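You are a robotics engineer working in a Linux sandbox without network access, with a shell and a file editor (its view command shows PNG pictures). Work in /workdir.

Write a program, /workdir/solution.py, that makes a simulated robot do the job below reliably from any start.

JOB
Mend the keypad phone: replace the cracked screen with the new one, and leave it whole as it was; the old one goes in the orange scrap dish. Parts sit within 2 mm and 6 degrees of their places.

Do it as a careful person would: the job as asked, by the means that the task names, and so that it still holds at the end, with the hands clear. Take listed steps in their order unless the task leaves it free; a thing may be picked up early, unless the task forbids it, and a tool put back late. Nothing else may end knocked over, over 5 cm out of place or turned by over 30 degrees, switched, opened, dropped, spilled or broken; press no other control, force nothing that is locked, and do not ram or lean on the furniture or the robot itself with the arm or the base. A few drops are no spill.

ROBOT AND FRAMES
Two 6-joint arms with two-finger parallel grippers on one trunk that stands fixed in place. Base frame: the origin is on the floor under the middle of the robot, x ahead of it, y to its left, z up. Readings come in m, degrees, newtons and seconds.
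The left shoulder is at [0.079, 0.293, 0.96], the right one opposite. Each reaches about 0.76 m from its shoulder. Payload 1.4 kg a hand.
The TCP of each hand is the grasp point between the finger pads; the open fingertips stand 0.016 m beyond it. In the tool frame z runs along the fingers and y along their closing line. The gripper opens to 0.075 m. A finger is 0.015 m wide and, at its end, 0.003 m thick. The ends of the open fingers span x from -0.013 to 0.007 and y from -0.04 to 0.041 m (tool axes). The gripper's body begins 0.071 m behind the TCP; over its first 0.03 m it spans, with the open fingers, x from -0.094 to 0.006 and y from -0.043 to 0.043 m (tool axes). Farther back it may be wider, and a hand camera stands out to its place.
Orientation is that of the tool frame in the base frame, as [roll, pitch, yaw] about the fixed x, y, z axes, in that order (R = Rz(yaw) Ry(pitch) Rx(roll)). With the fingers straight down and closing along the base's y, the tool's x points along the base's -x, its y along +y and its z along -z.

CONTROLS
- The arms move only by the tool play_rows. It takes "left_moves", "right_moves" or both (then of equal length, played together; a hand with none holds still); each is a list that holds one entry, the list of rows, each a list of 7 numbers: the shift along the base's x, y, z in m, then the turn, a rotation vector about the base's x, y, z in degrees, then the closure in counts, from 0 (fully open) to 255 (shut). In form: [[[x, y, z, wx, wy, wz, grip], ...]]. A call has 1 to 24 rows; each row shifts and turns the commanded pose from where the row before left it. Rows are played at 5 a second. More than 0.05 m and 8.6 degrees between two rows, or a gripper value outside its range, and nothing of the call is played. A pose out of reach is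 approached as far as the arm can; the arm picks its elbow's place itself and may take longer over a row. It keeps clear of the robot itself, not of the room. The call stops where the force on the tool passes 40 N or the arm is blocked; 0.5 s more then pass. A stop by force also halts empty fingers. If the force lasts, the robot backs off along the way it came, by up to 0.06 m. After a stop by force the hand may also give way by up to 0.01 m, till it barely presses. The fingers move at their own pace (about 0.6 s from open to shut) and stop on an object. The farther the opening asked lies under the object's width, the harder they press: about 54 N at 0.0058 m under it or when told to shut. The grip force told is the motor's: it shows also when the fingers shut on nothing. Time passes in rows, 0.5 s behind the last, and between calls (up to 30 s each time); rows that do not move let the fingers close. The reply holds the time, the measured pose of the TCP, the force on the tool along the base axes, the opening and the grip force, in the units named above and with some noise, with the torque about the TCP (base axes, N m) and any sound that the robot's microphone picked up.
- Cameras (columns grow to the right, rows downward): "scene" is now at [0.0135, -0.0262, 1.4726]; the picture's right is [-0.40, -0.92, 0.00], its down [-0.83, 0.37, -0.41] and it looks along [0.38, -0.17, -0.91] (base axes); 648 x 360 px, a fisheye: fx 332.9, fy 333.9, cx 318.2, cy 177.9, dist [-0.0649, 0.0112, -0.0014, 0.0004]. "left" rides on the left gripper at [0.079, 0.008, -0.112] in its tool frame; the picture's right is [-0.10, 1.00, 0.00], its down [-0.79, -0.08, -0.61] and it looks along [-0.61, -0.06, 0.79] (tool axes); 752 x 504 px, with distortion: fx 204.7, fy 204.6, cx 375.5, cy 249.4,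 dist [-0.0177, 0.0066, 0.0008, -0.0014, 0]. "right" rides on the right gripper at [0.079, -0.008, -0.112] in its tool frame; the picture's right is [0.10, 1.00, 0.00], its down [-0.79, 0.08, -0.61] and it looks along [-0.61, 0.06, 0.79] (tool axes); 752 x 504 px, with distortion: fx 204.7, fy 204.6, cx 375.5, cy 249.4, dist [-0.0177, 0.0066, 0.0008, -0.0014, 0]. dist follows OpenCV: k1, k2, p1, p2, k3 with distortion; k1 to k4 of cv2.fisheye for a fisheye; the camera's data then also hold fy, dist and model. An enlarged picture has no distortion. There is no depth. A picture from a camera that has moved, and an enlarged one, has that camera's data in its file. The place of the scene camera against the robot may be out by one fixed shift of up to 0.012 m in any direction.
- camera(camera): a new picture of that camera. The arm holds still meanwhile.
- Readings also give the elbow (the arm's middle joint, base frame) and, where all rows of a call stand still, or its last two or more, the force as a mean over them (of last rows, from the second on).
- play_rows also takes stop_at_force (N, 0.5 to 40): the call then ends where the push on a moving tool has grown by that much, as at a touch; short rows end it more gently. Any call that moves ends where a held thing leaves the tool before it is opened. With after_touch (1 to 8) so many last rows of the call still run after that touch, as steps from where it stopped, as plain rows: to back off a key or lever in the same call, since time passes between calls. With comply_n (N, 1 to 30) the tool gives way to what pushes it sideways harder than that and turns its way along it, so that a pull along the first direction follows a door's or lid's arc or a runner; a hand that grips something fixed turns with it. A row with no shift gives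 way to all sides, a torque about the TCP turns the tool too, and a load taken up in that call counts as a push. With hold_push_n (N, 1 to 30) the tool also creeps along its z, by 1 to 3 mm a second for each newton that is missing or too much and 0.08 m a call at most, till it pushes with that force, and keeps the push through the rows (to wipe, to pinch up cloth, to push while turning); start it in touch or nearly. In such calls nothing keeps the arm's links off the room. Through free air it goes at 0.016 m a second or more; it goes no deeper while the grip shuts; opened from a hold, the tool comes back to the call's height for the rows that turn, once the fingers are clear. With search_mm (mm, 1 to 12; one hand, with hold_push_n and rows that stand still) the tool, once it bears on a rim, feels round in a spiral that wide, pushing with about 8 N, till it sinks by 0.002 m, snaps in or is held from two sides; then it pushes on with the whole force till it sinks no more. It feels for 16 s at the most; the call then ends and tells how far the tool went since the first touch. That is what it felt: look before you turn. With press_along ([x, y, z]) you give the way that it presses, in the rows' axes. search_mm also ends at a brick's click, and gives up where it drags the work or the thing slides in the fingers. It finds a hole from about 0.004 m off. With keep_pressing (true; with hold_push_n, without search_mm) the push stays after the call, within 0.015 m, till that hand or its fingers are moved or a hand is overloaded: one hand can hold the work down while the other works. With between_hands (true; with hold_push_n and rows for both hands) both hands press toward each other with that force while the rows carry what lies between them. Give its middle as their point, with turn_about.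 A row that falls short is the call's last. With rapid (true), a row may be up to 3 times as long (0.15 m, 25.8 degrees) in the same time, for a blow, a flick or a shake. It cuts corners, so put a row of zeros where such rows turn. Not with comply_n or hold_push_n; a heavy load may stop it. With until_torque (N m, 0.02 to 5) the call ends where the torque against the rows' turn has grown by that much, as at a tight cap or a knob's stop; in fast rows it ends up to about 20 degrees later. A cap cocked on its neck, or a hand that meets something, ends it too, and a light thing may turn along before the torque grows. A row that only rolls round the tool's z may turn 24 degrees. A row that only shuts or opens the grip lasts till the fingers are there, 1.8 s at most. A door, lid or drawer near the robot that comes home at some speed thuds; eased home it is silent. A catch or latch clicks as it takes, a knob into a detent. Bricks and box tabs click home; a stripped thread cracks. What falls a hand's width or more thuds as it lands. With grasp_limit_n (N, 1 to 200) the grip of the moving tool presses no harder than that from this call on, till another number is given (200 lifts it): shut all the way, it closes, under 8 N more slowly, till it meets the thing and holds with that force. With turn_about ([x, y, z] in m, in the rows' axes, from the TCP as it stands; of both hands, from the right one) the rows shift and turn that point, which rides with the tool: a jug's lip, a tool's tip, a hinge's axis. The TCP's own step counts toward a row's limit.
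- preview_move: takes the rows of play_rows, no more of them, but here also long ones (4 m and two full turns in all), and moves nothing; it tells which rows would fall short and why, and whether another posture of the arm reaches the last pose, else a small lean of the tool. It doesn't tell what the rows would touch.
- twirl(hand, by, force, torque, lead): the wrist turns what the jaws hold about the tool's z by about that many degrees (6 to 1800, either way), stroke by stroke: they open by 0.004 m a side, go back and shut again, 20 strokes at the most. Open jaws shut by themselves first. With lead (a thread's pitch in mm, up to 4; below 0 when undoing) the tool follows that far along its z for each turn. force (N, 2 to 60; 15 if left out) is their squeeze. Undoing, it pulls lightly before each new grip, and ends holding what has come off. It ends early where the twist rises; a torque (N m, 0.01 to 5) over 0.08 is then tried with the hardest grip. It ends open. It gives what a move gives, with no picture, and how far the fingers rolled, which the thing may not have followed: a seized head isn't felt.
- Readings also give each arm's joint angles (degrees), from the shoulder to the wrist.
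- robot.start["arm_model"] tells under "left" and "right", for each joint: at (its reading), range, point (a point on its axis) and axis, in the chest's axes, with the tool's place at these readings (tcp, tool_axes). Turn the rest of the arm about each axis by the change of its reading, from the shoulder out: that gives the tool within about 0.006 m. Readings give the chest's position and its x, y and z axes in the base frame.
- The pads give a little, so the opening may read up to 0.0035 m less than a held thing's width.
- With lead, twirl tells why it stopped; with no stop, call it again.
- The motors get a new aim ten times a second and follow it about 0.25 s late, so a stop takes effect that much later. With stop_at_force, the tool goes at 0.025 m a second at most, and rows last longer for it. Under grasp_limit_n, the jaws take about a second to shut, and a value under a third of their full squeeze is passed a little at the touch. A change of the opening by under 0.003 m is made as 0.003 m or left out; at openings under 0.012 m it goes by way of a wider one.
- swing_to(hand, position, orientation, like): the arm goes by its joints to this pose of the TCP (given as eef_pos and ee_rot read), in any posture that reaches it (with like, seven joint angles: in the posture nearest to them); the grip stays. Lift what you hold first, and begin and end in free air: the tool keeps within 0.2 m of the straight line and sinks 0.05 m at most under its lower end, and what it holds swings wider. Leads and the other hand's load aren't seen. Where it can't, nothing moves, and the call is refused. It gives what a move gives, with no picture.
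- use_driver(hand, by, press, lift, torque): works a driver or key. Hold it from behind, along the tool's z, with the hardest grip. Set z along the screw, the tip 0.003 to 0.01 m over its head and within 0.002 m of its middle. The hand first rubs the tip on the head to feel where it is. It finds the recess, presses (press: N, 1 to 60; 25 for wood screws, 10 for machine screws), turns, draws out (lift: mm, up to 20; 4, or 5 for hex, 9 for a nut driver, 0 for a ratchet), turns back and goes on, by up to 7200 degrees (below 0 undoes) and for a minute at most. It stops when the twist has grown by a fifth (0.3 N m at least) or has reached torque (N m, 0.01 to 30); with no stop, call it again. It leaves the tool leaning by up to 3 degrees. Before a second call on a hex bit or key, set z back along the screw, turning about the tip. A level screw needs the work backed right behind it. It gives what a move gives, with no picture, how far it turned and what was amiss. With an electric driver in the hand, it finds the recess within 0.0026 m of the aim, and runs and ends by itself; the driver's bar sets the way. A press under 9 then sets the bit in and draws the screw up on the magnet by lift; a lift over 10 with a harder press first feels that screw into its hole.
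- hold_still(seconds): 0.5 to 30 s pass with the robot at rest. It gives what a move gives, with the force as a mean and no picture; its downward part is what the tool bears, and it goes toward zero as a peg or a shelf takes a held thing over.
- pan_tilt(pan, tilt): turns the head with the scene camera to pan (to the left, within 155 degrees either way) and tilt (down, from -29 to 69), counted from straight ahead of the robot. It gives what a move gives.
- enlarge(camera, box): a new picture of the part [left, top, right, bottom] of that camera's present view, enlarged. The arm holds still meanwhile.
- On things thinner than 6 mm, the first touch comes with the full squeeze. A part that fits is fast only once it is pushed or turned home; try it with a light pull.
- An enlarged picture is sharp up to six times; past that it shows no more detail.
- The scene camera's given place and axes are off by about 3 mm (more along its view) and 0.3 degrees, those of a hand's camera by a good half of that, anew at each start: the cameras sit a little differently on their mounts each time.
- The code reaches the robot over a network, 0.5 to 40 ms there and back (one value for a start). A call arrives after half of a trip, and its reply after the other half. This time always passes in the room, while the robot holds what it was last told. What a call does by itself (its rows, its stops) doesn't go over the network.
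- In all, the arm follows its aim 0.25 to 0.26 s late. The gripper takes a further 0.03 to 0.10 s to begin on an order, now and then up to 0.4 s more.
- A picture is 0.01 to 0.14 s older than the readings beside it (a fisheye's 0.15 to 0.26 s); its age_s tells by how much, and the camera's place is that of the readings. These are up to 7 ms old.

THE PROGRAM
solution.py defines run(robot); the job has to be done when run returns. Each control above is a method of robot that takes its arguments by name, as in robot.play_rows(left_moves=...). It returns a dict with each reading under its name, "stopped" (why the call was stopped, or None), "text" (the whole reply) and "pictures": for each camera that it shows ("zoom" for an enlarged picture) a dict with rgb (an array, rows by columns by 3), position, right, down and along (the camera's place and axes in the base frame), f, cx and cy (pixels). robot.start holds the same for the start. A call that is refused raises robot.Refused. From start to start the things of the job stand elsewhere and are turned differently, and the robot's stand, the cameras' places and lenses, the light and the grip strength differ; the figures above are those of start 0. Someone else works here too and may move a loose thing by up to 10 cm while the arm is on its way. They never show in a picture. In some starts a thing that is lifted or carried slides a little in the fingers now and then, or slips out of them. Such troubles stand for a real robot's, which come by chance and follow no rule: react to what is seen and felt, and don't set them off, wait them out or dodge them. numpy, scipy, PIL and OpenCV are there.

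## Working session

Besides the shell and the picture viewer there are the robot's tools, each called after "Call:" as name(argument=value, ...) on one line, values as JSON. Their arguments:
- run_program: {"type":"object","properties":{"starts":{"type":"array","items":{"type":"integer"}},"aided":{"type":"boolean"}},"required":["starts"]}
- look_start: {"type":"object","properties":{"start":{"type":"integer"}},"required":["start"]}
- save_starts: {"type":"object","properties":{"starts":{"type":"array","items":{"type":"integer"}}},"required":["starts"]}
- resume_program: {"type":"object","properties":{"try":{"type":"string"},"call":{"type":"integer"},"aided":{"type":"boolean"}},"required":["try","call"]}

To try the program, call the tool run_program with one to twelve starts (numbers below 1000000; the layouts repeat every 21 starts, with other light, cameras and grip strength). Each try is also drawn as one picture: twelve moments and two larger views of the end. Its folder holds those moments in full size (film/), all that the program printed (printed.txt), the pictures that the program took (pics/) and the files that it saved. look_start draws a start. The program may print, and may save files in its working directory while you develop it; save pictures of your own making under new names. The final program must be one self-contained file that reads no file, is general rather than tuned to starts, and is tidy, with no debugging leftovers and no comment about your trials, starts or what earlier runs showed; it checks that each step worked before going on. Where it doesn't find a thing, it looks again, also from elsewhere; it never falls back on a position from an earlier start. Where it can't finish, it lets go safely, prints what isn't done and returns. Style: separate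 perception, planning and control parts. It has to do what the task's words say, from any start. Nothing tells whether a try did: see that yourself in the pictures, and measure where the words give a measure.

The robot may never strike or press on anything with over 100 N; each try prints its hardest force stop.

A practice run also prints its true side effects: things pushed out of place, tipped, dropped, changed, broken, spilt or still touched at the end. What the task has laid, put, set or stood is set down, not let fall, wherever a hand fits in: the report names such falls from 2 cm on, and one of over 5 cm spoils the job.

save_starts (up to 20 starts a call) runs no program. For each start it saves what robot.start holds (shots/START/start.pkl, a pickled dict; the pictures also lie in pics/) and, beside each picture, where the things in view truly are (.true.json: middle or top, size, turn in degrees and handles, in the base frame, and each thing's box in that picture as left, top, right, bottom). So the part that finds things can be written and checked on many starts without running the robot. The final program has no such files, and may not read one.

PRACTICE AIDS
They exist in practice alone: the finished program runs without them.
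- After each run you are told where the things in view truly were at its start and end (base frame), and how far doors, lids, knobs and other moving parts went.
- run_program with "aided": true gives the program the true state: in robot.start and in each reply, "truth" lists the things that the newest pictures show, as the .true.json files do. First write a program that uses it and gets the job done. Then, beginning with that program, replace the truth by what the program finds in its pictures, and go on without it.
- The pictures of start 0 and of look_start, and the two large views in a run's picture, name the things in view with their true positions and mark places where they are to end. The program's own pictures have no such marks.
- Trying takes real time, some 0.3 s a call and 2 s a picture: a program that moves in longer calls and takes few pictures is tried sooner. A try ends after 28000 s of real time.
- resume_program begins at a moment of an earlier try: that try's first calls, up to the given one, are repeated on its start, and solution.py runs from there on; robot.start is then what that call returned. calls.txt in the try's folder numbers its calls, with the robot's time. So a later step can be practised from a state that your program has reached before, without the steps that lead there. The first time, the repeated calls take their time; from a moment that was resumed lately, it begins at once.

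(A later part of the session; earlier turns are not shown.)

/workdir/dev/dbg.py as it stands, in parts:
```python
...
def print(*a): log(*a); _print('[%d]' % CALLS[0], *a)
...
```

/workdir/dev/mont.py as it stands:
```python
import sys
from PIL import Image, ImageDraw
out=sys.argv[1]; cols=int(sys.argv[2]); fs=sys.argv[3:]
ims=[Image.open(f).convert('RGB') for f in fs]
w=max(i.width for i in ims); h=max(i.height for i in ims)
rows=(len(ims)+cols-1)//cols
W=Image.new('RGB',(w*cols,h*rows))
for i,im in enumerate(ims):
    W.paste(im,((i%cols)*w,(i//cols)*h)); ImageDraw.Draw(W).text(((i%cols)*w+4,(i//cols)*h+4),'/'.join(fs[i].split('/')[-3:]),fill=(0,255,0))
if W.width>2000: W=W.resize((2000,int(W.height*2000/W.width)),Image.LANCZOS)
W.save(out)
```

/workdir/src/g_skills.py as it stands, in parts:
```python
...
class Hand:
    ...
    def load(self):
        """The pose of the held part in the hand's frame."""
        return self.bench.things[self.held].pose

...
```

```bash
cd /workdir; cat src/g_skills.py src/h_job.py; cat dev/dbg.py dev/res.sh dev/build.sh dev/off.py
```

```text
# ======================================================================================
# Control: what a hand can do
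# ======================================================================================


class Missed(Exception):
    """A step did not have its effect."""


class Hand:
    """Picks, carries, sets down and inserts parts with one arm, guided by its camera."""

    RESTS = {"left": flat(260, 360, 1015) @ leaning(8), "right": flat(260, -300, 1015) @ leaning(8)}

    def __init__(self, robot, side, bench):
        self.arm, self.bench, self.held = Arm(robot, side), bench, None
        self.at_work = self.calibrated = False

    @property
    def load(self):
        """The pose of the held part in the hand's frame."""
        return self.bench.things[self.held].pose

    # ---- getting about

    def rise(self, height):
        if self.arm.hand[2, 3] < height - 3:
            self.arm.move(raised(self.arm.hand, height - self.arm.hand[2, 3]), 60)

    def retract(self):
        if self.at_work:
            self.rise(carrying_height(self.bench) + 25)
        self.arm.move(self.RESTS[self.arm.side], 200)
        self.at_work = False

    def come_in(self, place):
        """Come in high over a place and learn from the phone where the hand truly is."""
        self.arm.move(with_lean(self.arm.chain, flat(*place[:2, 3], self.bench.vise[2, 3] + 100)), 200)
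        self.bench.sight_phone(self.arm, span=40)
        self.at_work = True

    def travel(self, goal):
        """Take the hand to a pose, by a way that clears the things on the bench."""
        arm, height = self.arm, carrying_height(self.bench)
        if self.held:
            lowest = apply(goal @ self.load, PARTS[self.held].shape.corners)[:, 2].min()
            height += max(goal[2, 3] - lowest, 0)
        else:
            height += 10
        if not within(difference(goal, arm.hand), (12, 12, np.inf, 10, 10, 10)):
            self.rise(height)
            if goal[2, 3] < height - 3:
                arm.move(raised(goal, height - goal[2, 3]))
        arm.move(goal)

    def align(self, goal, tip, tolerance):
        if not within(self.arm.error(goal, tip), tolerance):
            self.arm.settle(goal, tip, tolerance)

    def calibrate(self):
        self.travel(with_lean(self.arm.chain, self.bench.things["mat"].pose @ flat(-80, 10, 45)))
        self.bench.sight(self.arm, "mat")
        self.bench.calibrate(self.arm)
        self.calibrated = True

    # ---- taking a part

    def approach(self, name, onward):
        """Hover over a part. Returns the grip on it that also suits the places where it is to go."""
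        arm, bench = self.arm, self.bench
        for _ in range(3):
            grip = grip_on(PARTS[name], best_lean(arm.chain, [bench.things[name].pose, *onward]))
            self.travel(raised(bench.things[name].pose @ grip, 28))
            bench.sight(arm, name)
            if within(arm.error(raised(bench.things[name].pose, 28), inverse(grip)), 12):
                break
        return grip

    def pick(self, name, onward):
        arm, bench, part = self.arm, self.bench, PARTS[name]
        in_pocket = part.shape is SCREEN and name in bench.seated
        by_touch = in_pocket or not self.calibrated
        gape = part.width + (3 if in_pocket else 9)
        over = flat(z=part.shape.solids[0, 2, 1] - np.mean(part.bite) + 3)
        arm.jaws(gape)
        grip = self.approach(name, onward)
        tip = inverse(grip)
        for _ in range(5):
            arm.move(bench.things[name].pose @ over @ grip, 40)
            bench.sight(arm, name, span=0)
            goal = bench.things[name].pose
            if by_touch:
                self.align(goal @ over, tip, (1.5, 0.6, 1.5, 0.7, 2, 1.5))
                arm.creep(goal, tip, (1, 0.3, 0.6, 0.7, 2, 1.5))
                arm.shift_aim(arm.bearing(goal, tip, 1.5))
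            else:
                self.align(goal, tip, (1.5, 1.2, 0.5, 0.7, 2, 1.5))
                arm.relax()
            arm.jaws(0, part.squeeze)
            if self.feels(name):
                gripped = bench.sight_grip(arm, name)
                bite = inverse(gripped.pose)[2, 3]
                log("grip", name, arm.opening, bite, offset_from(goal, arm.hand)[2], gripped.match)
                if part.bite[0] < bite < part.bite[1] or not self.calibrated:
                    return self.lift(gripped)
            arm.jaws(gape)
        raise Missed(f"the jaws got no good grip on the {name}")

    def feels(self, name):
        return -2.5 < self.arm.opening - PARTS[name].width < 0.7

    def lift(self, gripped):
        """Pull ever harder until the gripped part comes up."""
        arm, bench, name, start = self.arm, self.bench, gripped.name, self.arm.hand
        self.held, bench.things[name] = name, gripped
        if name in bench.seated:
            bench.seated.remove(name)
        for force in (0.1, 2, 4, 7, 11, 16):
            arm.shift_aim(arm.bearing(raised(start, 14), np.eye(4), -force))
            if arm.hand[2, 3] > start[2, 3] + 8:
                return bench.sight_load(arm, name)
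        raise Missed(f"the {name} does not come up")

    # ---- putting it down

    def forget_load(self):
        """Note the held part as lying where the hand last had it."""
        self.bench.things[self.held] = replace(self.bench.things[self.held], pose=self.arm.hand @ self.load, held=False)
        self.held = None

    def let_go(self):
        arm, name = self.arm, self.held
        arm.relax()
        self.forget_load()
        arm.jaws(PARTS[name].width + 7)
        arm.move(raised(arm.hand, 22), 40)
        self.bench.sight(arm, name, span=8)

    def hold_over(self, place, height):
        self.travel(raised(place, height) @ inverse(self.load))

    def set_down(self, place):
        """Lower the held part until something bears it, and let go."""
        arm, name = self.arm, self.held
        self.hold_over(place, 12)
        self.bench.sight_load(arm, name)
        self.align(raised(place, 8), self.load, (2, 2, 4, 1.5, 1.5, 2))
        arm.creep(place, self.load, (1, 1, 1, 1, 1, 1))
        for depth in (0, 5, 10):
            arm.shift_aim(arm.bearing(raised(place, -depth), self.load, 2.5))
            error = arm.error(place, self.load)
            log("touch", name, error)
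            if error[2] > 9:
                raise Missed(f"something is in the way of the {name}")
            if error[2] > -depth - 2.5:
                return self.let_go()
        raise Missed(f"nothing bears the {name}")

    def put_on(self, holder, spot, height, back=0):
        """Set the held part down on a spot of the mat or the dish, after a fresh look at that."""
        things = self.bench.things
        self.hold_over(flat(x=-back) @ things[holder].pose @ spot, height)
        self.bench.sight(self.arm, holder, self.held)
        self.set_down(things[holder].pose @ spot)

    # ---- putting it into the phone

    def seen_error(self, goal, point):
        """How far a picture shows a point of the held part to be from its goal on the phone."""
        self.bench.sight_phone(self.arm, self.held, close_up=self.held)
        error = self.arm.error(goal, self.load @ point)
        log("  seen", error, offset_from(self.load, np.eye(4))[[0, 2, 4]], self.bench.things[self.held].match)
        return error

    def line_up(self, goal, point, tolerance):
        """Look and correct until a point of the held part hangs at its goal."""
        self.arm.move(goal @ inverse(self.load @ point), 30)
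        for _ in range(4):
            if within(self.seen_error(goal, point), tolerance):
                return
            self.arm.settle(goal, self.load @ point, tolerance)

    def lay_in(self, seat):
        """Dip a corner of the screen into the pocket, slide it up to both walls and bring its near edge down."""
        arm, corner = self.arm, seat @ SCREEN_CORNER
        on_corner, on_edge = corner @ twist((0, 0, 0, 3, -4.5, 0.3)), corner @ twist((0, 0, 0, 0, -4.5, 0.3))
        dipped = flat(1.6, 1.4) @ on_corner
        self.line_up(raised(dipped, 5), SCREEN_CORNER, (1, 0.8, 2, 1, 1.5, 0.4))
        tip = self.load @ SCREEN_CORNER
        arm.creep(raised(dipped, -1), tip, (0.3, 0.3, 0.6, 0.8, 0.8, 0.4))
        arm.shift_aim(arm.bearing(dipped, tip, 0.7), 10)
        arm.shift_aim(arm.bearing(on_corner, tip, 0.8, (-2, -1.2)), 10)
        for push in (2, 3, 4):
            arm.shift_aim(arm.bearing(on_edge, tip, 0.8, (-push, -1)), 10)
            self.seen_error(corner, SCREEN_CORNER)
            x, y, z, *_ = arm.error(corner, tip)
            log("slide", push, arm.error(corner, tip))
            if min(x, y) < -1.2:
                return False
            if max(x, y) < 0.1 and z < 1.2:
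                return True
        return False

    def snap_on(self, seat):
        """Lower the frame or the cover with next to no force and, once it has slipped on, press it home."""
        arm = self.arm
        self.line_up(raised(seat, PARTS[self.held].entry + 3), np.eye(4), (0.5, 0.4, 2, 0.7, 0.7, 0.35))
        for depth in (0.7, 1.5):
            arm.creep(raised(seat, -depth), self.load, (0.3, 0.3, 0.6, 0.8, 0.8, 0.4))
            log("sink")
            if within(self.seen_error(seat, np.eye(4)), (0.6, 0.6, 1.7, 2, 2, 1.2)):
                return self.press_home(seat)
        return False

    def press_home(self, seat):
        arm = self.arm
        arm.heard = ""
        for force in (5, 10, 14, 17, 20, 23):
            arm.shift_aim(arm.bearing(seat, self.load, force), 20)
            log("press", force, arm.error(seat, self.load), arm.heard)
            if "snap" in arm.heard:
                return True
        return False

    def insert(self):
        arm, bench, name = self.arm, self.bench, self.held
        seat = bench.vise @ PARTS[name].seat
        self.hold_over(seat, carrying_height(bench) - seat[2, 3])
        bench.sight_phone(arm, name, span=12)
        for _ in range(6):
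            if self.snap_on(seat) if PARTS[name].snaps else self.lay_in(seat):
                break
            arm.relax()
            arm.move(raised(arm.hand, 4), 20)
        else:
            raise Missed(f"the {name} does not go in")
        self.let_go()
        if not bench.take_as_seated(arm, name):
            raise Missed(f"the {name} does not lie flat in its place")

# ======================================================================================
# The job
# ======================================================================================

TROUBLES = (Interrupted, Missed, Lost)


class Job:
    def __init__(self, robot):
        self.bench = Bench(robot)
        self.left, self.right = Hand(robot, "left", self.bench), Hand(robot, "right", self.bench)
        self.hand = self.left
        self.steps = [
            ("find the things", None, self.survey),
            ("check the hand's camera", None, self.calibrate),
            ("take off the cover", "cover", lambda: self.park("cover")),
            ("take off the frame", "frame", self.rest_frame),
            ("put the cracked screen in the dish", "cracked screen", self.scrap_screen),
            ("put in the new screen", "new screen", lambda: self.put_back("new screen")),
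            ("press the frame back on", "frame", lambda: self.put_back("frame")),
            ("press the cover back on", "cover", lambda: self.put_back("cover")),
        ]

    def survey(self):
        self.left.retract()
        self.right.retract()
        self.bench.survey()

    def calibrate(self):
        self.use(self.left, self.bench.vise).calibrate()

    def use(self, hand, place):
        """Bring a hand to the bench, with the other one out of its way."""
        if hand is not self.hand:
            self.hand.retract()
        self.hand = hand
        if not hand.at_work:
            hand.come_in(place)
        return hand

    def take(self, hand, name, onward):
        if self.use(hand, self.bench.things[name].pose).held is None:
            hand.pick(name, onward)
        return hand

    def park(self, name, hands=None):
        """Lay a part on the bare table, in reach of the hands."""
        chains = [hand.arm.chain for hand in hands or [self.hand]]
        places = free_places(self.bench, name, (0, -45, -90))
        place = next((place for place in places[:400] if all(reaches(chain, [place]) for chain in chains)), None)
        if place is None:
            raise Missed(f"there is no room for the {name}")
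        self.take(self.hand, name, [place]).set_down(place)

    def rest_frame(self):
        place = self.bench.things["mat"].pose @ FRAME_REST
        if reaches(self.left.arm.chain, [place]):
            self.take(self.left, "frame", [place]).put_on("mat", FRAME_REST, 28, 70)
        else:
            self.park("frame")

    def scrap_screen(self):
        """Where the dish is too far for the left hand, the screen changes hands by way of the table."""
        name, things = "cracked screen", self.bench.things
        hand, spot = self.left, spot_in_dish(self.left.arm.chain, things["dish"].pose)
        if spot is None or self.right.held:
            hand, spot = self.right, spot_in_dish(self.right.arm.chain, things["dish"].pose)
            if spot is None:
                raise Missed("the dish is out of reach")
            if not hand.held and (self.left.held or name in self.bench.seated
                                  or not reaches(hand.arm.chain, [things[name].pose])):
                self.use(self.left, self.bench.vise)
                self.park(name, [self.left, self.right])
        self.take(hand, name, [things["dish"].pose @ spot]).put_on("dish", spot, 35)
        if not self.bench.in_dish(name):
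            raise Missed("the cracked screen does not lie in the dish")

    def put_back(self, name):
        self.take(self.left, name, [self.bench.vise @ PARTS[name].seat]).insert()

    def views_of(self, thing):
        """Wide pictures of a thing's surroundings, from ever new places."""
        bench, hand = self.bench, self.hand
        area = flat(*thing.pose[:2, 3], bench.vise[2, 3])
        if hand.at_work:
            if not hand.held:
                hand.rise(bench.vise[2, 3] + 100)
            yield bench.cameras.from_hand(hand.arm, square(area, 130)), 130
        if not hand.held:
            hand.retract()
        for head in bench.HEAD_POSES[:2]:
            bench.cameras.turn_head(*head)
            yield bench.cameras.from_head(square(area, 160)), 150
        yield bench.cameras.from_head(square(bench.vise, 300)), 290

    def look_for(self, name):
        if not any(self.bench.scan(shot, self.bench.things[name], span, 1.5)
                   for shot, span in self.views_of(self.bench.things[name])):
            raise Lost(name)

    def recover(self, part, trouble):
        """Get clear after a mishap and find out how things lie now."""
        hand, bench = self.hand, self.bench
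        missing = {trouble.name} & set(bench.things) if isinstance(trouble, Lost) else set()
        hand.arm.relax()
        if hand.held and not hand.feels(hand.held):
            missing.add(hand.held)
            hand.forget_load()
            hand.arm.jaws(PARTS[part].width + 9)
        if hand.at_work:
            hand.rise(carrying_height(bench))
        for name in missing - {hand.held}:
            self.look_for(name)

    def attempt(self, part, step):
        trouble = None
        for _ in range(4):
            try:
                if trouble:
                    self.recover(part, trouble)
                step()
                return True
            except TROUBLES as error:
                trouble = error
                print(f"Trouble: {error}.")
        return False

    def finish(self):
        """Put down what a hand still holds, and take the hands away."""
        if self.hand.held:
            self.attempt(self.hand.held, lambda: self.hand.held and self.park(self.hand.held))
        self.attempt(None, self.hand.retract)

    def run(self):
        todo = list(self.steps)
        while todo and self.attempt(*todo[0][1:]):
            todo.pop(0)
        self.finish()
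        print("Not done: " + "; ".join(step[0] for step in todo) + "." if todo else "The phone is mended.")


def run(robot):
    Job(robot).run()

import pickle, time, base64, zlib
np.set_printoptions(precision=2, suppress=True, linewidth=200)
CALLS = [0]
LOG = open('log.txt', 'w')
_print = print
def log(*a): _print('[%d]' % CALLS[0], *[round(x, 2) if isinstance(x, float) else x for x in a], file=LOG, flush=True)
def print(*a): log(*a); _print('[%d]' % CALLS[0], *a)
class Counted:
    def __init__(s, robot): s._r = robot; s.start = robot.start; s.Refused = robot.Refused; s.last = robot.start
    def __getattr__(s, n):
        f = getattr(s._r, n)
        def g(**k):
            CALLS[0] += 1; s.last = r = f(**k); return r
        return g
SHOTS, META = [], []
def _dump(): _flush(); pickle.dump(META, open('meta.pkl', 'wb'))
_fh, _fd, _fit, _find = Cameras.from_hand, Cameras.from_head, Shot.fit, Shot.find
def _flush():
    while SHOTS:
        sh = SHOTS.pop(0); best = {}
        for t, carrier, T in sh.fits:
            if t.match >= best.get(t.name, (t,))[0].match: best[t.name] = (t, T)
        META.append(dict(call=sh.call, mount=sh.mount, carrier=sh.carrier, f=sh.view.f, centre=sh.view.centre, clear=np.packbits(sh.view.clear), fits={k: (T, t.match, t.held) for k, (t, T) in best.items()}))
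        s2 = Shot(sh.view, np.eye(4)); ths = [replace(t, pose=T, held=False) for t, T in best.values()]
        cv2.imwrite('v%03d.jpg' % sh.call, draw(s2, ths, text=str(sh.call))[:, :, ::-1])
def _new(f):
    def g(*a, **k):
        _flush(); sh = f(*a, **k); sh.fits = []; sh.call = CALLS[0]; SHOTS.append(sh); return sh
    return g
Cameras.from_hand, Cameras.from_head = _new(_fh), _new(_fd)
def _fit2(self, thing, others=(), method=adjust):
    r = _fit(self, thing, others, method)
    if hasattr(self, 'fits'): self.fits.append((r, self.carrier, self.seen(r)))
    return r
Shot.fit = _fit2
def freeze(job):
    bench = job.bench
    d = dict(calls=CALLS[0], steps=job.left_steps, side=job.hand.arm.side, bench=dict(rest={k: v for k, v in bench.__dict__.items() if k not in ('cameras', 'things')}, things={k: (t.pose, t.held, t.match) for k, t in bench.things.items()},
             lenses={k: {a: (b.shape if a == 'rgb' else b) for a, b in v.items()} for k, v in bench.cameras.lenses.items()}),
             hands=[dict(hand={k: v for k, v in h.__dict__.items() if k not in ('arm', 'bench')}, chain=h.arm.chain.__dict__, friction=h.arm.friction.__dict__, arm={k: v for k, v in h.arm.__dict__.items() if k not in ('robot', 'chain', 'friction')}) for h in (job.left, job.right)])
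    open('state%03d.txt' % CALLS[0], 'w').write(base64.b64encode(zlib.compress(pickle.dumps(d))).decode())
def thaw(robot, text):
    d = pickle.loads(zlib.decompress(base64.b64decode(text))); CALLS[0] = d['calls']; b = d['bench']
    new = lambda c, dd: (lambda o: (o.__dict__.update(dd), o)[1])(c.__new__(c))
    lenses = {k: {a: (np.zeros(x) if a == 'rgb' else x) for a, x in v.items()} for k, v in b['lenses'].items()}
    shapes = dict(mat=MAT, dish=DISH, keypad=KEYPAD, **{k: p.shape for k, p in PARTS.items() if k != 'keypad'})
    bench = new(Bench, dict(b['rest'], cameras=new(Cameras, dict(robot=robot, lenses=lenses)),
                            things={k: Thing(k, shapes[k], p, LOOSE, h, m) for k, (p, h, m) in b['things'].items()}))
    hands = {h['arm']['side']: new(Hand, dict(h['hand'], bench=bench, arm=new(Arm, dict(h['arm'], robot=robot, chain=new(Chain, h['chain']), friction=new(Friction, h['friction']))))) for h in d['hands']}
    g = globals(); B, H = Bench, Hand
    g['Bench'], g['Hand'] = (lambda r: bench), (lambda r, side, b: hands[side])
    job = Job(robot); g['Bench'], g['Hand'] = B, H
    job.hand = hands[d['side']]; job.steps = job.steps[len(job.steps) - d['steps']:]
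    return job
def run(robot):
    robot = Counted(robot); job = thaw(robot, STATE) if 'STATE' in globals() else Job(robot)
    def wrap(i, text, f):
        def g(*a):
            job.left_steps = n - i; log('==', text, robot.last.get('time_s'))
            if job.bench.vise is not None: freeze(job)
            return f(*a)
        return g
    n = len(job.steps); job.steps = [(*s[:-1], wrap(i, s[0], s[-1])) for i, s in enumerate(job.steps)]
    try: job.run()
    finally: _dump(); log('cpu', time.process_time())
#!/bin/bash
# usage: res.sh run state [script]
cd /workdir; echo "STATE='$(cat runs/$1/state$2.txt)'" > /tmp/state.py; dev/build.sh dev/draw.py dev/dbg.py /tmp/state.py $3
#!/bin/bash
# usage: build.sh [extra files...]
cd /workdir; cat src/*.py "$@" > solution.py
import pickle,glob,time,sys,json
for f in sorted(glob.glob('/workdir/src/*.py')): exec(compile(open(f).read(),f,'exec'))
exec(open('/workdir/dev/draw.py').read())
from PIL import Image
log=lambda *a:None
def shots(run):
    M=pickle.load(open(f'/workdir/runs/{run}/meta.pkl','rb')); fs=sorted(glob.glob(f'/workdir/runs/{run}/pics/*zoom.png'),key=lambda f:int(f.split('/')[-1].split('_')[0]))
    for m,f in zip(M,fs[len(fs)-len(M):]): m['file']=f; m['run']=run
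    return M
def mk(m):
    v=View(dict(rgb=np.array(Image.open(m['file']).convert('RGB')),f=m['f'],cx=m['centre'][0],cy=m['centre'][1]))
    v.clear=np.unpackbits(m['clear'])[:v.clear.size].reshape(v.clear.shape)
    return Shot(v,np.eye(4))
def steps(run):
    return [(int(l.split(']')[0][1:]),l.split('== ')[1].rsplit(' ',1)[0]) for l in open(f'/workdir/runs/{run}/log.txt') if '==' in l]
def montage(ims,cols,out='/tmp/m.png',W=2000):
    h=max(i.shape[0] for i in ims); w=max(i.shape[1] for i in ims); rows=-(-len(ims)//cols)
    M=np.zeros((h*rows,w*cols,3),np.uint8)
    for k,i in enumerate(ims): M[k//cols*h:k//cols*h+i.shape[0],k%cols*w:k%cols*w+i.shape[1]]=i
    if M.shape[1]>W: M=cv2.resize(M,None,fx=W/M.shape[1],fy=W/M.shape[1],interpolation=cv2.INTER_AREA)
    cv2.imwrite(out,M[:,:,::-1])
```

View /workdir/start0/pics/000_scene.png

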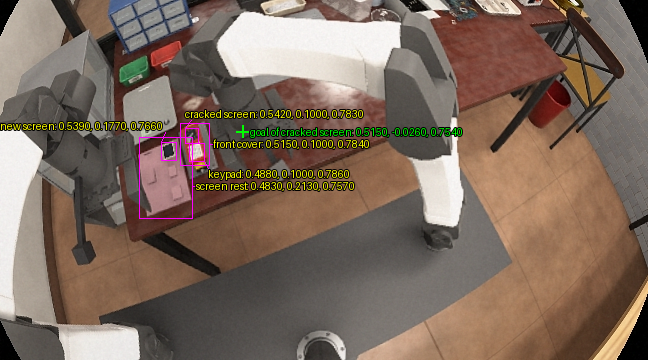

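```bash
cd /workdir; ls runs | tail -12; for s in 5 7 9; do echo == $s; grep -v "press\|  seen" runs/041_start$s/log.txt | cut -c1-170 | head -70; done
```

```text
037_start2
037_start3
037_start4
038_start4
039_start4
040_start2
041_start10
041_start5
041_start6
041_start7
041_start8
041_start9
== 5
[0] == find the things 0.0
[6] == check the hand's camera None
[17] == take off the cover None
[30] grip cover 46.8 2.96 3.12 0.97
[39] touch cover [ 0.38 -0.42 -0.46 -0.02 -0.25 -0.14]
[43] == take off the frame None
[64] grip frame 42.8 2.0 1.81 0.95
[74] touch frame [-2.09  0.13 -2.47  0.04  0.48  0.02]
[78] == put the cracked screen in the dish None
[89] grip cracked screen 32.8 1.92 1.21 0.75
[97] touch cracked screen [ 0.47  0.17 -1.02 -0.18 -0.09  0.07]
[101] == put in the new screen None
[106] Trouble: the new screen is not where it was expected.
[110] == put in the new screen None
[121] grip new screen 32.8 2.29 2.94 0.74
[141] slide 2 [ 0.86 -0.39 -2.02  0.81 -5.3   0.28]
[143] slide 3 [ 0.64 -0.47 -1.83  0.15 -5.1  -0.04]
[145] slide 4 [ 0.66 -0.48 -1.86  0.35 -5.19  0.  ]
[156] slide 2 [ 1.62 -0.38 -2.03  0.69 -5.31 -0.01]
[158] slide 3 [ 1.52 -0.41 -2.07  0.57 -5.28 -0.14]
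[160] slide 4 [ 1.52 -0.43 -2.1   0.74 -5.41 -0.12]
[171] slide 2 [ 0.95 -0.46 -1.45  0.95 -4.92  0.2 ]
[173] slide 3 [ 0.99 -0.47 -1.6   0.88 -5.15  0.25]
[175] slide 4 [ 0.98 -0.47 -1.75  0.78 -5.52  0.18]
[188] slide 2 [ 0.66 -0.15 -1.3   1.17 -5.04  0.09]
[190] slide 3 [ 0.69 -0.19 -1.32  0.89 -5.07  0.09]
[192] slide 4 [ 0.68 -0.19 -1.37  0.91 -5.15  0.08]
[203] slide 2 [ 1.28 -0.23 -0.96  1.18 -5.27  0.18]
[205] slide 3 [ 1.   -0.31 -1.05  0.63 -4.95  0.16]
[207] slide 4 [ 0.63 -0.31 -1.14  0.63 -5.2   0.13]
[225] slide 2 [ 0.98 -0.41 -0.8   1.13 -4.65  0.36]
[227] slide 3 [ 1.   -0.52 -0.96  0.86 -5.03  0.25]
[229] slide 4 [ 1.02 -0.48 -1.21  0.85 -5.24  0.36]
[231] Trouble: the new screen does not go in.
[233] == put in the new screen 393.7
[242] slide 2 [ 1.39 -0.12 -0.47  1.28 -4.95  0.34]
[244] slide 3 [ 1.4  -0.12 -0.9   0.95 -5.15  0.37]
[246] slide 4 [ 1.37 -0.14 -0.93  0.84 -5.32  0.27]
[259] slide 2 [ 2.02 -0.7  -0.52  0.68 -5.34  0.11]
[261] slide 3 [ 2.08 -0.55 -0.57  0.68 -5.5   0.55]
[263] slide 4 [ 2.1  -0.67 -0.57  0.42 -5.69  0.37]
[278] slide 2 [ 1.68 -0.34 -0.42  0.87 -4.87  0.77]
[280] slide 3 [ 1.55 -0.39 -0.58  0.59 -5.53  0.52]
[282] slide 4 [ 1.53 -0.39 -0.56  0.5  -5.67  0.56]
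[295] slide 2 [ 0.95 -0.32 -0.51  1.05 -5.3   0.28]
[297] slide 3 [ 0.9  -0.32 -0.58  0.76 -5.38  0.27]
[299] slide 4 [ 0.91 -0.35 -0.54  0.67 -5.46  0.32]
[318] slide 2 [ 2.75 -0.31 -0.41  0.86 -5.37  0.42]
[320] slide 3 [ 2.8  -0.35 -0.35  0.44 -5.64  0.41]
[322] slide 4 [ 2.78 -0.35 -0.35  0.36 -5.71  0.38]
[333] slide 2 [ 2.34 -0.84 -0.3   0.59 -5.48  0.77]
[335] slide 3 [ 2.36 -0.81 -0.27  0.29 -5.87  0.73]
[337] slide 4 [ 2.34 -0.82 -0.29  0.11 -5.82  0.62]
[339] Trouble: the new screen does not go in.
[340] == put in the new screen 567.9
[360] slide 2 [ 2.7  -0.1   0.28  1.   -5.46  0.81]
[362] slide 3 [ 2.35 -0.09  0.45  0.75 -5.68  0.78]
[364] slide 4 [-3.96 -8.7   0.08  0.11 -5.25 -0.84]
[379] slide 2 [ 11.32 -15.86  -5.26   0.74  -4.68   1.2 ]
[396] slide 2 [-5.9  -6.32  0.09  0.46 -3.95 -0.49]
[411] slide 2 [ 1.94 -3.77  1.46  0.32 -5.67  1.38]
[428] Trouble: the phone is not where it was expected.
[432] Trouble: the new screen is not where it was expected.
[442] touch new screen [-13.54   0.92   0.9   -1.98   4.26   2.27]
[446] Trouble: the new screen is not where it was expected.
[451] cpu 148.57
== 7
[0] == find the things 0.0
[6] == check the hand's camera None
[17] == take off the cover None
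[29] grip cover 46.9 3.16 3.44 0.97
[36] touch cover [ 0.92 -1.28  0.71 -0.37 -0.11 -0.01]
[40] == take off the frame None
[60] grip frame 42.6 2.34 2.29 0.9
[70] touch frame [-1.9  -0.4  -3.3  -0.15  0.39 -0.07]
[71] touch frame [-1.76 -0.38 -3.6  -0.13  0.29 -0.05]
[75] == put the cracked screen in the dish None
[87] grip cracked screen 33.0 1.89 1.64 0.77
[95] touch cracked screen [-0.72  0.13 -0.87  0.13  0.08  0.04]
[99] == put in the new screen None
[104] Trouble: the new screen is not where it was expected.
[108] == put in the new screen None
[121] grip new screen 33.0 3.02 3.67 0.77
[130] grip new screen 33.0 2.51 2.8 0.78
[142] slide 2 [ 0.27 -0.27 -1.66  1.46 -4.66  0.24]
[144] slide 3 [ 0.3  -0.31 -1.81  1.37 -4.91  0.27]
[146] slide 4 [ 0.27 -0.3  -1.78  1.33 -4.94  0.28]
[157] slide 2 [ 0.82 -0.42 -1.77  1.08 -4.55  0.13]
[159] slide 3 [ 0.82 -0.46 -1.87  0.94 -4.83  0.16]
[161] slide 4 [ 0.85 -0.45 -2.    0.79 -5.28  0.18]
[176] slide 2 [ 1.5  -0.32 -1.17  0.89 -4.69  0.14]
[178] slide 3 [ 1.37 -0.34 -1.48  0.7  -5.17  0.17]
[180] slide 4 [ 0.53 -0.31 -1.84  0.76 -5.1   0.1 ]
[193] slide 2 [ 0.97 -0.32 -1.43  1.14 -5.31  0.18]
[195] slide 3 [ 0.93 -0.32 -1.5   0.85 -5.09  0.29]
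[197] slide 4 [ 0.77 -0.35 -1.49  0.77 -5.37  0.25]
[208] slide 2 [ 1.58 -0.31 -0.89  0.99 -4.82  0.2 ]
[210] slide 3 [ 1.51 -0.35 -1.22  0.75 -5.2   0.14]
[212] slide 4 [ 1.56 -0.35 -1.31  0.66 -5.44  0.14]
[224] slide 2 [ 2.35 -0.39 -0.99  0.76 -5.4   0.11]
[226] slide 3 [ 2.43 -0.45 -1.07  0.58 -5.43  0.14]
[228] slide 4 [ 2.41 -0.45 -1.1   0.59 -5.51  0.17]
[230] Trouble: the new screen does not go in.
[232] == put in the new screen 373.4
[248] slide 2 [ 2.39 -0.66 -0.91  1.37 -5.81  0.52]
[250] slide 3 [ 2.36 -0.62 -0.97  1.12 -5.62  0.6 ]
[252] slide 4 [ 2.32 -0.71 -0.98  0.87 -5.69  0.37]
[270] slide 2 [-0.12 -4.61  0.26  0.9  -5.32  0.1 ]
[283] slide 2 [ 0.31 -4.24  0.46  0.55 -4.54  0.43]
[290] Trouble: the phone is not where it was expected.
[291] == put in the new screen 470.9
[300] Trouble: the phone is not where it was expected.
[305] touch new screen [-1.93  0.07 -3.28 -0.27  0.4  -0.09]
[306] touch new screen [ 0.77 -0.04 -4.02 -0.63 -0.64  0.28]
[312] cpu 98.4
== 9
[0] == find the things 0.0
[6] == check the hand's camera None
[17] == take off the cover None
[28] grip cover 46.9 2.87 2.85 0.98
[38] touch cover [-0.85 -0.19  0.57 -0.04  0.02  0.1 ]
[42] == take off the frame None
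[53] grip frame 42.7 1.45 1.78 0.97
[65] touch frame [-1.21  0.15 -0.67  0.13  0.09 -0.  ]
[69] == put the cracked screen in the dish None
[79] grip cracked screen 32.9 2.27 2.68 0.73
[87] touch cracked screen [-0.94  0.66 -2.82  0.16  0.39 -0.13]
[88] touch cracked screen [-0.75  0.51 -3.09 -0.01  0.18 -0.14]
[109] grip cracked screen 33.3 0.64 -0.8 0.82
[119] touch cracked screen [-1.01 -0.97 -1.9  -0.18  0.35  0.01]
[123] == put in the new screen None
[130] Trouble: the new screen is not where it was expected.
[134] == put in the new screen None
[144] grip new screen 32.9 2.93 3.06 0.83
[151] grip new screen 32.9 2.73 3.35 0.83
[166] slide 2 [ 0.09 -0.32 -1.72  0.68 -5.1   0.15]
[171] seated new screen 0.89 [-0.59 -0.14  0.17 -0.16 -0.31  0.03]
[181] grip frame 42.7 2.22 2.34 0.93
[206] sink
[215] seated frame 0.85 [-0.25 -0.08 -0.08  0.11  0.4   0.02]
[220] Trouble: the cover is not where it was expected.
[236] grip cover 46.9 2.25 3.95 0.95
[248] sink
[257] seated cover 0.98 [-0.27 -0.01 -0.21 -0.08  0.43  0.08]
[259] The phone is mended.
[259] cpu 52.26
```

```bash
cd /workdir; for s in 5 6 7 8 9 10; do echo == $s; awk '/put in the new screen/{f=1} /press the frame/{f=0} f' runs/041_start$s/log.txt | cut -c1-170 | head -24; done
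```

```text
== 5
[101] == put in the new screen None
[106] Trouble: the new screen is not where it was expected.
[110] == put in the new screen None
[121] grip new screen 32.8 2.29 2.94 0.74
[128]   seen [ 0.14 -0.06 -0.81 -0.39 -0.32 -0.74] [ -1.44   2.56 -29.03] 0.74
[133]   seen [ 0.48 -1.43  0.3   0.22 -0.18  0.08] [ -1.44   2.58 -29.04] 0.71
[136]   seen [ 0.75 -0.24  0.25  0.36  0.1   0.02] [ -1.56   2.65 -29.02] 0.71
[141]   seen [-0.95 -0.21  0.29  0.44 -1.28  0.29] [ -0.05   1.84 -33.03] 0.79
[141] slide 2 [ 0.86 -0.39 -2.02  0.81 -5.3   0.28]
[143]   seen [-0.82 -0.28  0.37 -0.16 -1.18 -0.07] [ -0.39   1.91 -32.94] 0.76
[143] slide 3 [ 0.64 -0.47 -1.83  0.15 -5.1  -0.04]
[145]   seen [-0.74 -0.29  0.31  0.02 -1.17 -0.03] [ -0.45   1.98 -33.04] 0.77
[145] slide 4 [ 0.66 -0.48 -1.86  0.35 -5.19  0.  ]
[149]   seen [-0.24 -2.53 -1.74 -0.52  0.28 -0.74] [ -1.87   2.73 -32.98] 0.72
[151]   seen [ 0.88 -0.79  1.13  0.14  0.14  0.23] [ -2.42   3.03 -32.8 ] 0.64
[156]   seen [-0.52 -0.3   0.15  0.26 -1.81  0.17] [ -0.52   2.1  -36.31] 0.86
[156] slide 2 [ 1.62 -0.38 -2.03  0.69 -5.31 -0.01]
[158]   seen [-0.7  -0.29  0.19  0.3  -1.56  0.  ] [ -0.46   2.05 -36.52] 0.85
[158] slide 3 [ 1.52 -0.41 -2.07  0.57 -5.28 -0.14]
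[160]   seen [-0.72 -0.3   0.18  0.43 -1.69  0.05] [ -0.44   2.04 -36.52] 0.84
[160] slide 4 [ 1.52 -0.43 -2.1   0.74 -5.41 -0.12]
[164]   seen [-1.21 -3.45  0.03 -0.29  0.52 -0.47] [ -1.55   2.51 -36.57] 0.74
[166]   seen [-0.66 -0.48 -1.39  0.24  0.4   0.02] [ -1.82   2.61 -36.53] 0.75
[171]   seen [-0.51 -0.27  0.08  0.52 -2.2   0.  ] [ -0.63   2.12 -39.25] 0.91
== 6
[88] == put in the new screen None
[101] grip new screen 32.9 2.11 2.69 0.86
[108]   seen [ 0.48  0.43 -0.63 -0.22 -0.41  0.2 ] [ -2.94   2.14 -23.91] 0.94
[113]   seen [-0.12 -0.27  0.18  0.84 -2.68  0.09] [ -2.85   1.87 -26.17] 0.88
[113] slide 2 [ 0.14 -0.27 -0.99  1.39 -4.94  0.12]
[115]   seen [-0.19 -0.3  -0.02  0.45 -3.11 -0.07] [ -2.95   1.76 -25.82] 0.9
[115] slide 3 [-0.06 -0.3  -1.15  0.87 -5.02 -0.1 ]
[120] seated new screen 0.97 [-0.85 -0.14  0.47 -0.46 -0.11  0.1 ]
== 7
[99] == put in the new screen None
[104] Trouble: the new screen is not where it was expected.
[108] == put in the new screen None
[121] grip new screen 33.0 3.02 3.67 0.77
[130] grip new screen 33.0 2.51 2.8 0.78
[137]   seen [-0.   -0.51  0.09 -0.11  0.27 -0.03] [ -0.99   2.62 -30.  ] 0.75
[142]   seen [-0.71 -0.2   0.13  1.36 -0.66 -0.01] [ -0.36   2.3  -33.99] 0.86
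[142] slide 2 [ 0.27 -0.27 -1.66  1.46 -4.66  0.24]
[144]   seen [-0.6  -0.24  0.11  1.14 -0.6   0.02] [ -0.46   2.32 -34.3 ] 0.95
[144] slide 3 [ 0.3  -0.31 -1.81  1.37 -4.91  0.27]
[146]   seen [-0.64 -0.24  0.2   1.09 -0.54  0.04] [ -0.45   2.31 -34.39] 0.95
[146] slide 4 [ 0.27 -0.3  -1.78  1.33 -4.94  0.28]
[150]   seen [-2.07 -2.18  0.41 -0.34  0.09 -0.11] [ -0.72   2.46 -34.32] 0.76
[152]   seen [ 0.33  0.37  0.02  0.4  -0.28  0.26] [ -1.49   2.81 -34.26] 0.73
[157]   seen [-3.07 -0.53  1.28  1.09 -0.41  1.23] [  2.44   1.2  -38.41] 0.73
[157] slide 2 [ 0.82 -0.42 -1.77  1.08 -4.55  0.13]
[159]   seen [-0.49 -0.27  0.1   0.72 -0.78  0.05] [ -0.49   2.33 -38.31] 0.93
[159] slide 3 [ 0.82 -0.46 -1.87  0.94 -4.83  0.16]
[161]   seen [-0.51 -0.25  0.06  0.71 -0.79  0.05] [ -0.49   2.35 -38.75] 0.94
[161] slide 4 [ 0.85 -0.45 -2.    0.79 -5.28  0.18]
[165]   seen [-0.92 -4.29 -0.16 -0.43  0.23 -0.56] [ -0.82   2.45 -38.86] 0.9
[167]   seen [1.18 0.25 0.26 0.27 0.09 0.13] [ -0.96   2.52 -38.84] 0.88
[169]   seen [ 1.05 -0.14  0.19  0.22  0.17 -0.04] [ -1.07   2.54 -38.84] 0.86
[171]   seen [ 0.53 -0.1   0.56  0.22  0.31 -0.01] [ -1.02   2.52 -38.84] 0.88
== 8
[92] == put in the new screen None
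[104] grip new screen 33.0 1.35 1.37 0.97
[111]   seen [-0.79  0.15 -1.95  0.14 -0.02 -0.28] [-3.33  1.27 -3.67] 0.92
[116]   seen [-0.37 -0.31  0.04  0.71 -4.46 -0.03] [-3.21  1.12 -3.82] 0.9
[116] slide 2 [-0.23 -0.33 -0.14  0.67 -4.62 -0.03]
[121] seated new screen 0.98 [-0.46 -0.25  0.2  -0.2  -0.02 -0.05]
== 9
[123] == put in the new screen None
[130] Trouble: the new screen is not where it was expected.
[134] == put in the new screen None
[144] grip new screen 32.9 2.93 3.06 0.83
[151] grip new screen 32.9 2.73 3.35 0.83
[158]   seen [-0.44 -0.46 -2.27  0.29  0.09 -0.05] [ -1.15   2.72 -30.57] 0.89
[161]   seen [ 0.35  0.6  -0.19  0.41 -0.23  0.29] [ -1.19   2.73 -30.54] 0.88
[166]   seen [-0.97 -0.29  0.26  0.39 -0.69  0.06] [ -0.46   2.41 -34.94] 0.89
[166] slide 2 [ 0.09 -0.32 -1.72  0.68 -5.1   0.15]
[171] seated new screen 0.89 [-0.59 -0.14  0.17 -0.16 -0.31  0.03]
== 10
[126] == put in the new screen None
[141] grip new screen 33.1 2.41 2.51 0.8
[148]   seen [ 1.27 -0.49  0.79 -0.05 -0.13  0.26] [ -2.34   2.79 -30.97] 0.69
[152]   seen [-0.1   0.07 -0.91  0.02  0.09 -0.22] [ -2.42   2.82 -30.99] 0.67
[157]   seen [-1.01 -0.29  0.4   0.49 -1.1   0.21] [ -0.79   2.   -35.3 ] 0.9
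[157] slide 2 [ 0.92 -0.4  -1.98  0.93 -5.41  0.15]
[159]   seen [-0.68 -0.3   0.28  0.42 -0.89  0.07] [ -1.25   2.21 -35.34] 0.94
[159] slide 3 [ 0.79 -0.43 -1.91  0.83 -5.24  0.02]
[161]   seen [-0.71 -0.29  0.23  0.44 -1.04 -0.01] [ -1.23   2.2  -35.33] 0.94
[161] slide 4 [ 0.79 -0.41 -1.97  0.85 -5.38 -0.04]
[165]   seen [-3.32 -3.28 -0.88 -0.14  0.76 -0.53] [ -1.72   2.36 -35.35] 0.77
[167]   seen [ 0.14 -0.07 -0.04  0.24  0.36  0.26] [ -2.22   2.62 -35.25] 0.76
[172]   seen [-0.79 -0.29  0.23  0.53 -1.61  0.16] [ -1.07   2.13 -39.05] 0.91
[172] slide 2 [ 0.71 -0.41 -1.7   1.1  -5.41  0.37]
[174]   seen [-0.75 -0.28  0.13  0.66 -1.55  0.02] [ -1.19   2.16 -39.29] 0.91
[174] slide 3 [ 0.65 -0.41 -1.77  0.95 -5.6   0.23]
[176]   seen [-0.78 -0.27  0.12  0.56 -1.57  0.01] [ -1.17   2.15 -39.4 ] 0.92
[176] slide 4 [ 0.65 -0.41 -1.83  0.86 -5.72  0.21]
[180]   seen [-2.88 -0.99 -0.81  0.04  0.78 -0.29] [ -2.08   2.43 -39.62] 0.88
[183]   seen [ 0.42  0.17  0.04  0.25 -0.22  0.25] [ -1.99   2.4  -39.64] 0.87
[188]   seen [-0.1  -0.31 -0.09  1.1  -2.23  0.51] [ -1.58   2.3  -42.53] 0.88
[188] slide 2 [ 0.45 -0.21 -1.24  1.35 -5.12  0.29]
[190]   seen [-0.63 -0.34 -0.06  1.   -1.86  0.32] [ -1.23   2.18 -43.17] 0.91
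[190] slide 3 [ 0.3  -0.24 -1.5   1.07 -5.39  0.1 ]
```

```bash
cd /workdir; python3 - <<'E'
import json,glob,numpy as np
for s in range(0,20):
    fs=glob.glob(f'shots/{s}/**/*true.json',recursive=True)
    d={}
    for f in fs:
        j=json.load(open(f))
        for t in (j if isinstance(j,list) else j.get('things',j)):
            d[t['name'] if isinstance(t,dict) else t]=t if isinstance(t,dict) else j[t]
    if s==0: print(json.dumps(d)[:2500])
E
```

```text
{"new screen": {"name": "new screen", "centre": [0.539, 0.177, 0.766], "size": [0.034, 0.044, 0.004], "yaw": -92.0, "tilt": 0, "foot_top_z": [0.764, 0.768], "box": [379, 256, 393, 270]}, "keypad": {"name": "keypad", "centre": [0.488, 0.1, 0.786], "size": [0.039, 0.049, 0.007], "yaw": -90.0, "tilt": 0, "foot_top_z": [0.783, 0.79], "box": [343, 248, 360, 263]}, "front cover": {"name": "front cover", "centre": [0.515, 0.1, 0.784], "size": [0.048, 0.112, 0.008], "yaw": -90.0, "tilt": 0, "foot_top_z": [0.78, 0.789], "box": [339, 243, 366, 279]}, "cracked screen": {"name": "cracked screen", "centre": [0.542, 0.1, 0.783], "size": [0.034, 0.044, 0.004], "yaw": -90.0, "tilt": 0, "foot_top_z": [0.781, 0.785], "box": [348, 265, 362, 276]}, "orange scrap dish": {"name": "orange scrap dish", "top": [0.515, -0.026, 0.754], "size": [0.066, 0.08], "yaw": -92.0}, "scrap dish": {"name": "scrap dish", "centre": [0.515, -0.026, 0.76], "size": [0.075, 0.09, 0.02], "yaw": -92.0, "tilt": 0, "foot_top_z": [0.75, 0.77], "box": [288, 243, 310, 260]}, "screen rest": {"name": "screen rest", "centre": [0.483, 0.213, 0.757], "size": [0.13, 0.19, 0.014], "yaw": -92.0, "tilt": 0, "foot_top_z": [0.75, 0.764], "box": [368, 204, 430, 270]}}
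```

```bash
cd /workdir; ls runs/041_start5 | head -30; python3 dev/mont.py /tmp/m.png 2 runs/041_start5/v006.jpg runs/041_start7/v006.jpg runs/041_start9/v006.jpg runs/041_start6/v006.jpg
```

```text
calls.txt
film
film.png
log.txt
meta.pkl
pics
printed.txt
solution.py
state006.txt
state017.txt
state043.txt
state078.txt
state101.txt
state110.txt
state233.txt
state340.txt
v005.jpg
v006.jpg
v008.jpg
v011.jpg
v013.jpg
v015.jpg
v017.jpg
v021.jpg
v023.jpg
v030.jpg
v032.jpg
v037.jpg
v043.jpg
v048.jpg
```

```bash
cd /workdir; python3 - <<'E'
import json,glob,numpy as np
for s in range(0,20):
    fs=glob.glob(f'shots/{s}/**/*true.json',recursive=True)
    d={}
    for f in fs:
        j=json.load(open(f))
        for t in (j if isinstance(j,list) else j.get('things',j)):
            d[t['name'] if isinstance(t,dict) else t]=t if isinstance(t,dict) else j[t]
    try:
        m,n,c=d['screen rest'],d['new screen'],d['front cover']
        a=np.radians(m['yaw']+90); R=np.array([[np.cos(a),np.sin(a)],[-np.sin(a),np.cos(a)]])
        print(s,(R@(np.array(n['centre'][:2])-m['centre'][:2])*1000).round(), n['yaw']-m['yaw'], n['foot_top_z'], 'phone',c['centre'],c['yaw'],'mat',m['centre'],m['yaw'])
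    except KeyError as e: print(s,'missing',e)
E
python3 dev/mont.py /tmp/m.png 2 runs/041_start5/v005.jpg runs/041_start7/v005.jpg runs/041_start9/v005.jpg runs/041_start6/v005.jpg
```

```text
0 [ 57. -34.] 0.0 [0.764, 0.768] phone [0.515, 0.1, 0.784] -90.0 mat [0.483, 0.213, 0.757] -92.0
1 [ 58. -34.] 0.0 [0.764, 0.768] phone [0.415, 0.1, 0.784] -90.0 mat [0.38, 0.244, 0.757] -76.0
2 [ 58. -34.] 0.0 [0.764, 0.768] phone [0.415, 0.0, 0.784] -90.0 mat [0.386, 0.162, 0.757] -86.0
3 [ 58. -34.] 0.0 [0.764, 0.768] phone [0.465, 0.15, 0.784] -90.0 mat [0.445, 0.303, 0.757] -89.0
4 [ 58. -34.] 0.0 [0.764, 0.768] phone [0.515, 0.15, 0.784] -90.0 mat [0.491, 0.313, 0.757] -89.0
5 [ 58. -34.] 0.0 [0.764, 0.768] phone [0.515, 0.05, 0.784] -90.0 mat [0.464, 0.218, 0.757] -91.0
6 [ 58. -34.] 0.0 [0.764, 0.768] phone [0.515, 0.15, 0.784] -90.0 mat [0.469, 0.272, 0.757] -95.0
7 [ 58. -34.] 0.0 [0.764, 0.768] phone [0.565, 0.15, 0.784] -90.0 mat [0.527, 0.286, 0.757] -103.0
8 [ 59. -33.] 0.0 [0.764, 0.768] phone [0.415, 0.1, 0.784] -90.0 mat [0.387, 0.239, 0.757] -100.0
9 [ 58. -33.] 0.0 [0.764, 0.768] phone [0.515, 0.05, 0.784] -90.0 mat [0.496, 0.194, 0.757] -92.0
10 [ 58. -33.] 0.0 [0.764, 0.768] phone [0.465, 0.0, 0.784] -90.0 mat [0.429, 0.12, 0.757] -99.0
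11 [ 58. -33.] 0.0 [0.764, 0.768] phone [0.515, 0.05, 0.784] -90.0 mat [0.474, 0.183, 0.757] -79.0
12 [ 58. -34.] 0.0 [0.764, 0.768] phone [0.415, 0.1, 0.784] -90.0 mat [0.375, 0.252, 0.757] -99.0
13 [ 59. -34.] 0.0 [0.764, 0.768] phone [0.515, 0.1, 0.784] -90.0 mat [0.477, 0.216, 0.757] -91.0
14 [ 58. -34.] 0.0 [0.764, 0.768] phone [0.465, 0.05, 0.784] -90.0 mat [0.448, 0.185, 0.757] -88.0
15 [ 58. -34.] 0.0 [0.764, 0.768] phone [0.465, 0.0, 0.784] -90.0 mat [0.438, 0.158, 0.757] -95.0
16 [ 58. -34.] 0.0 [0.764, 0.768] phone [0.515, 0.05, 0.784] -90.0 mat [0.489, 0.199, 0.757] -95.0
17 [ 58. -34.] 0.0 [0.764, 0.768] phone [0.465, 0.0, 0.784] -90.0 mat [0.427, 0.152, 0.757] -84.0
18 [ 58. -33.] 0.0 [0.764, 0.768] phone [0.515, 0.1, 0.784] -90.0 mat [0.488, 0.254, 0.757] -83.0
19 [ 58. -34.] 0.0 [0.764, 0.768] phone [0.415, -0.05, 0.784] -90.0 mat [0.379, 0.087, 0.757] -93.0
```

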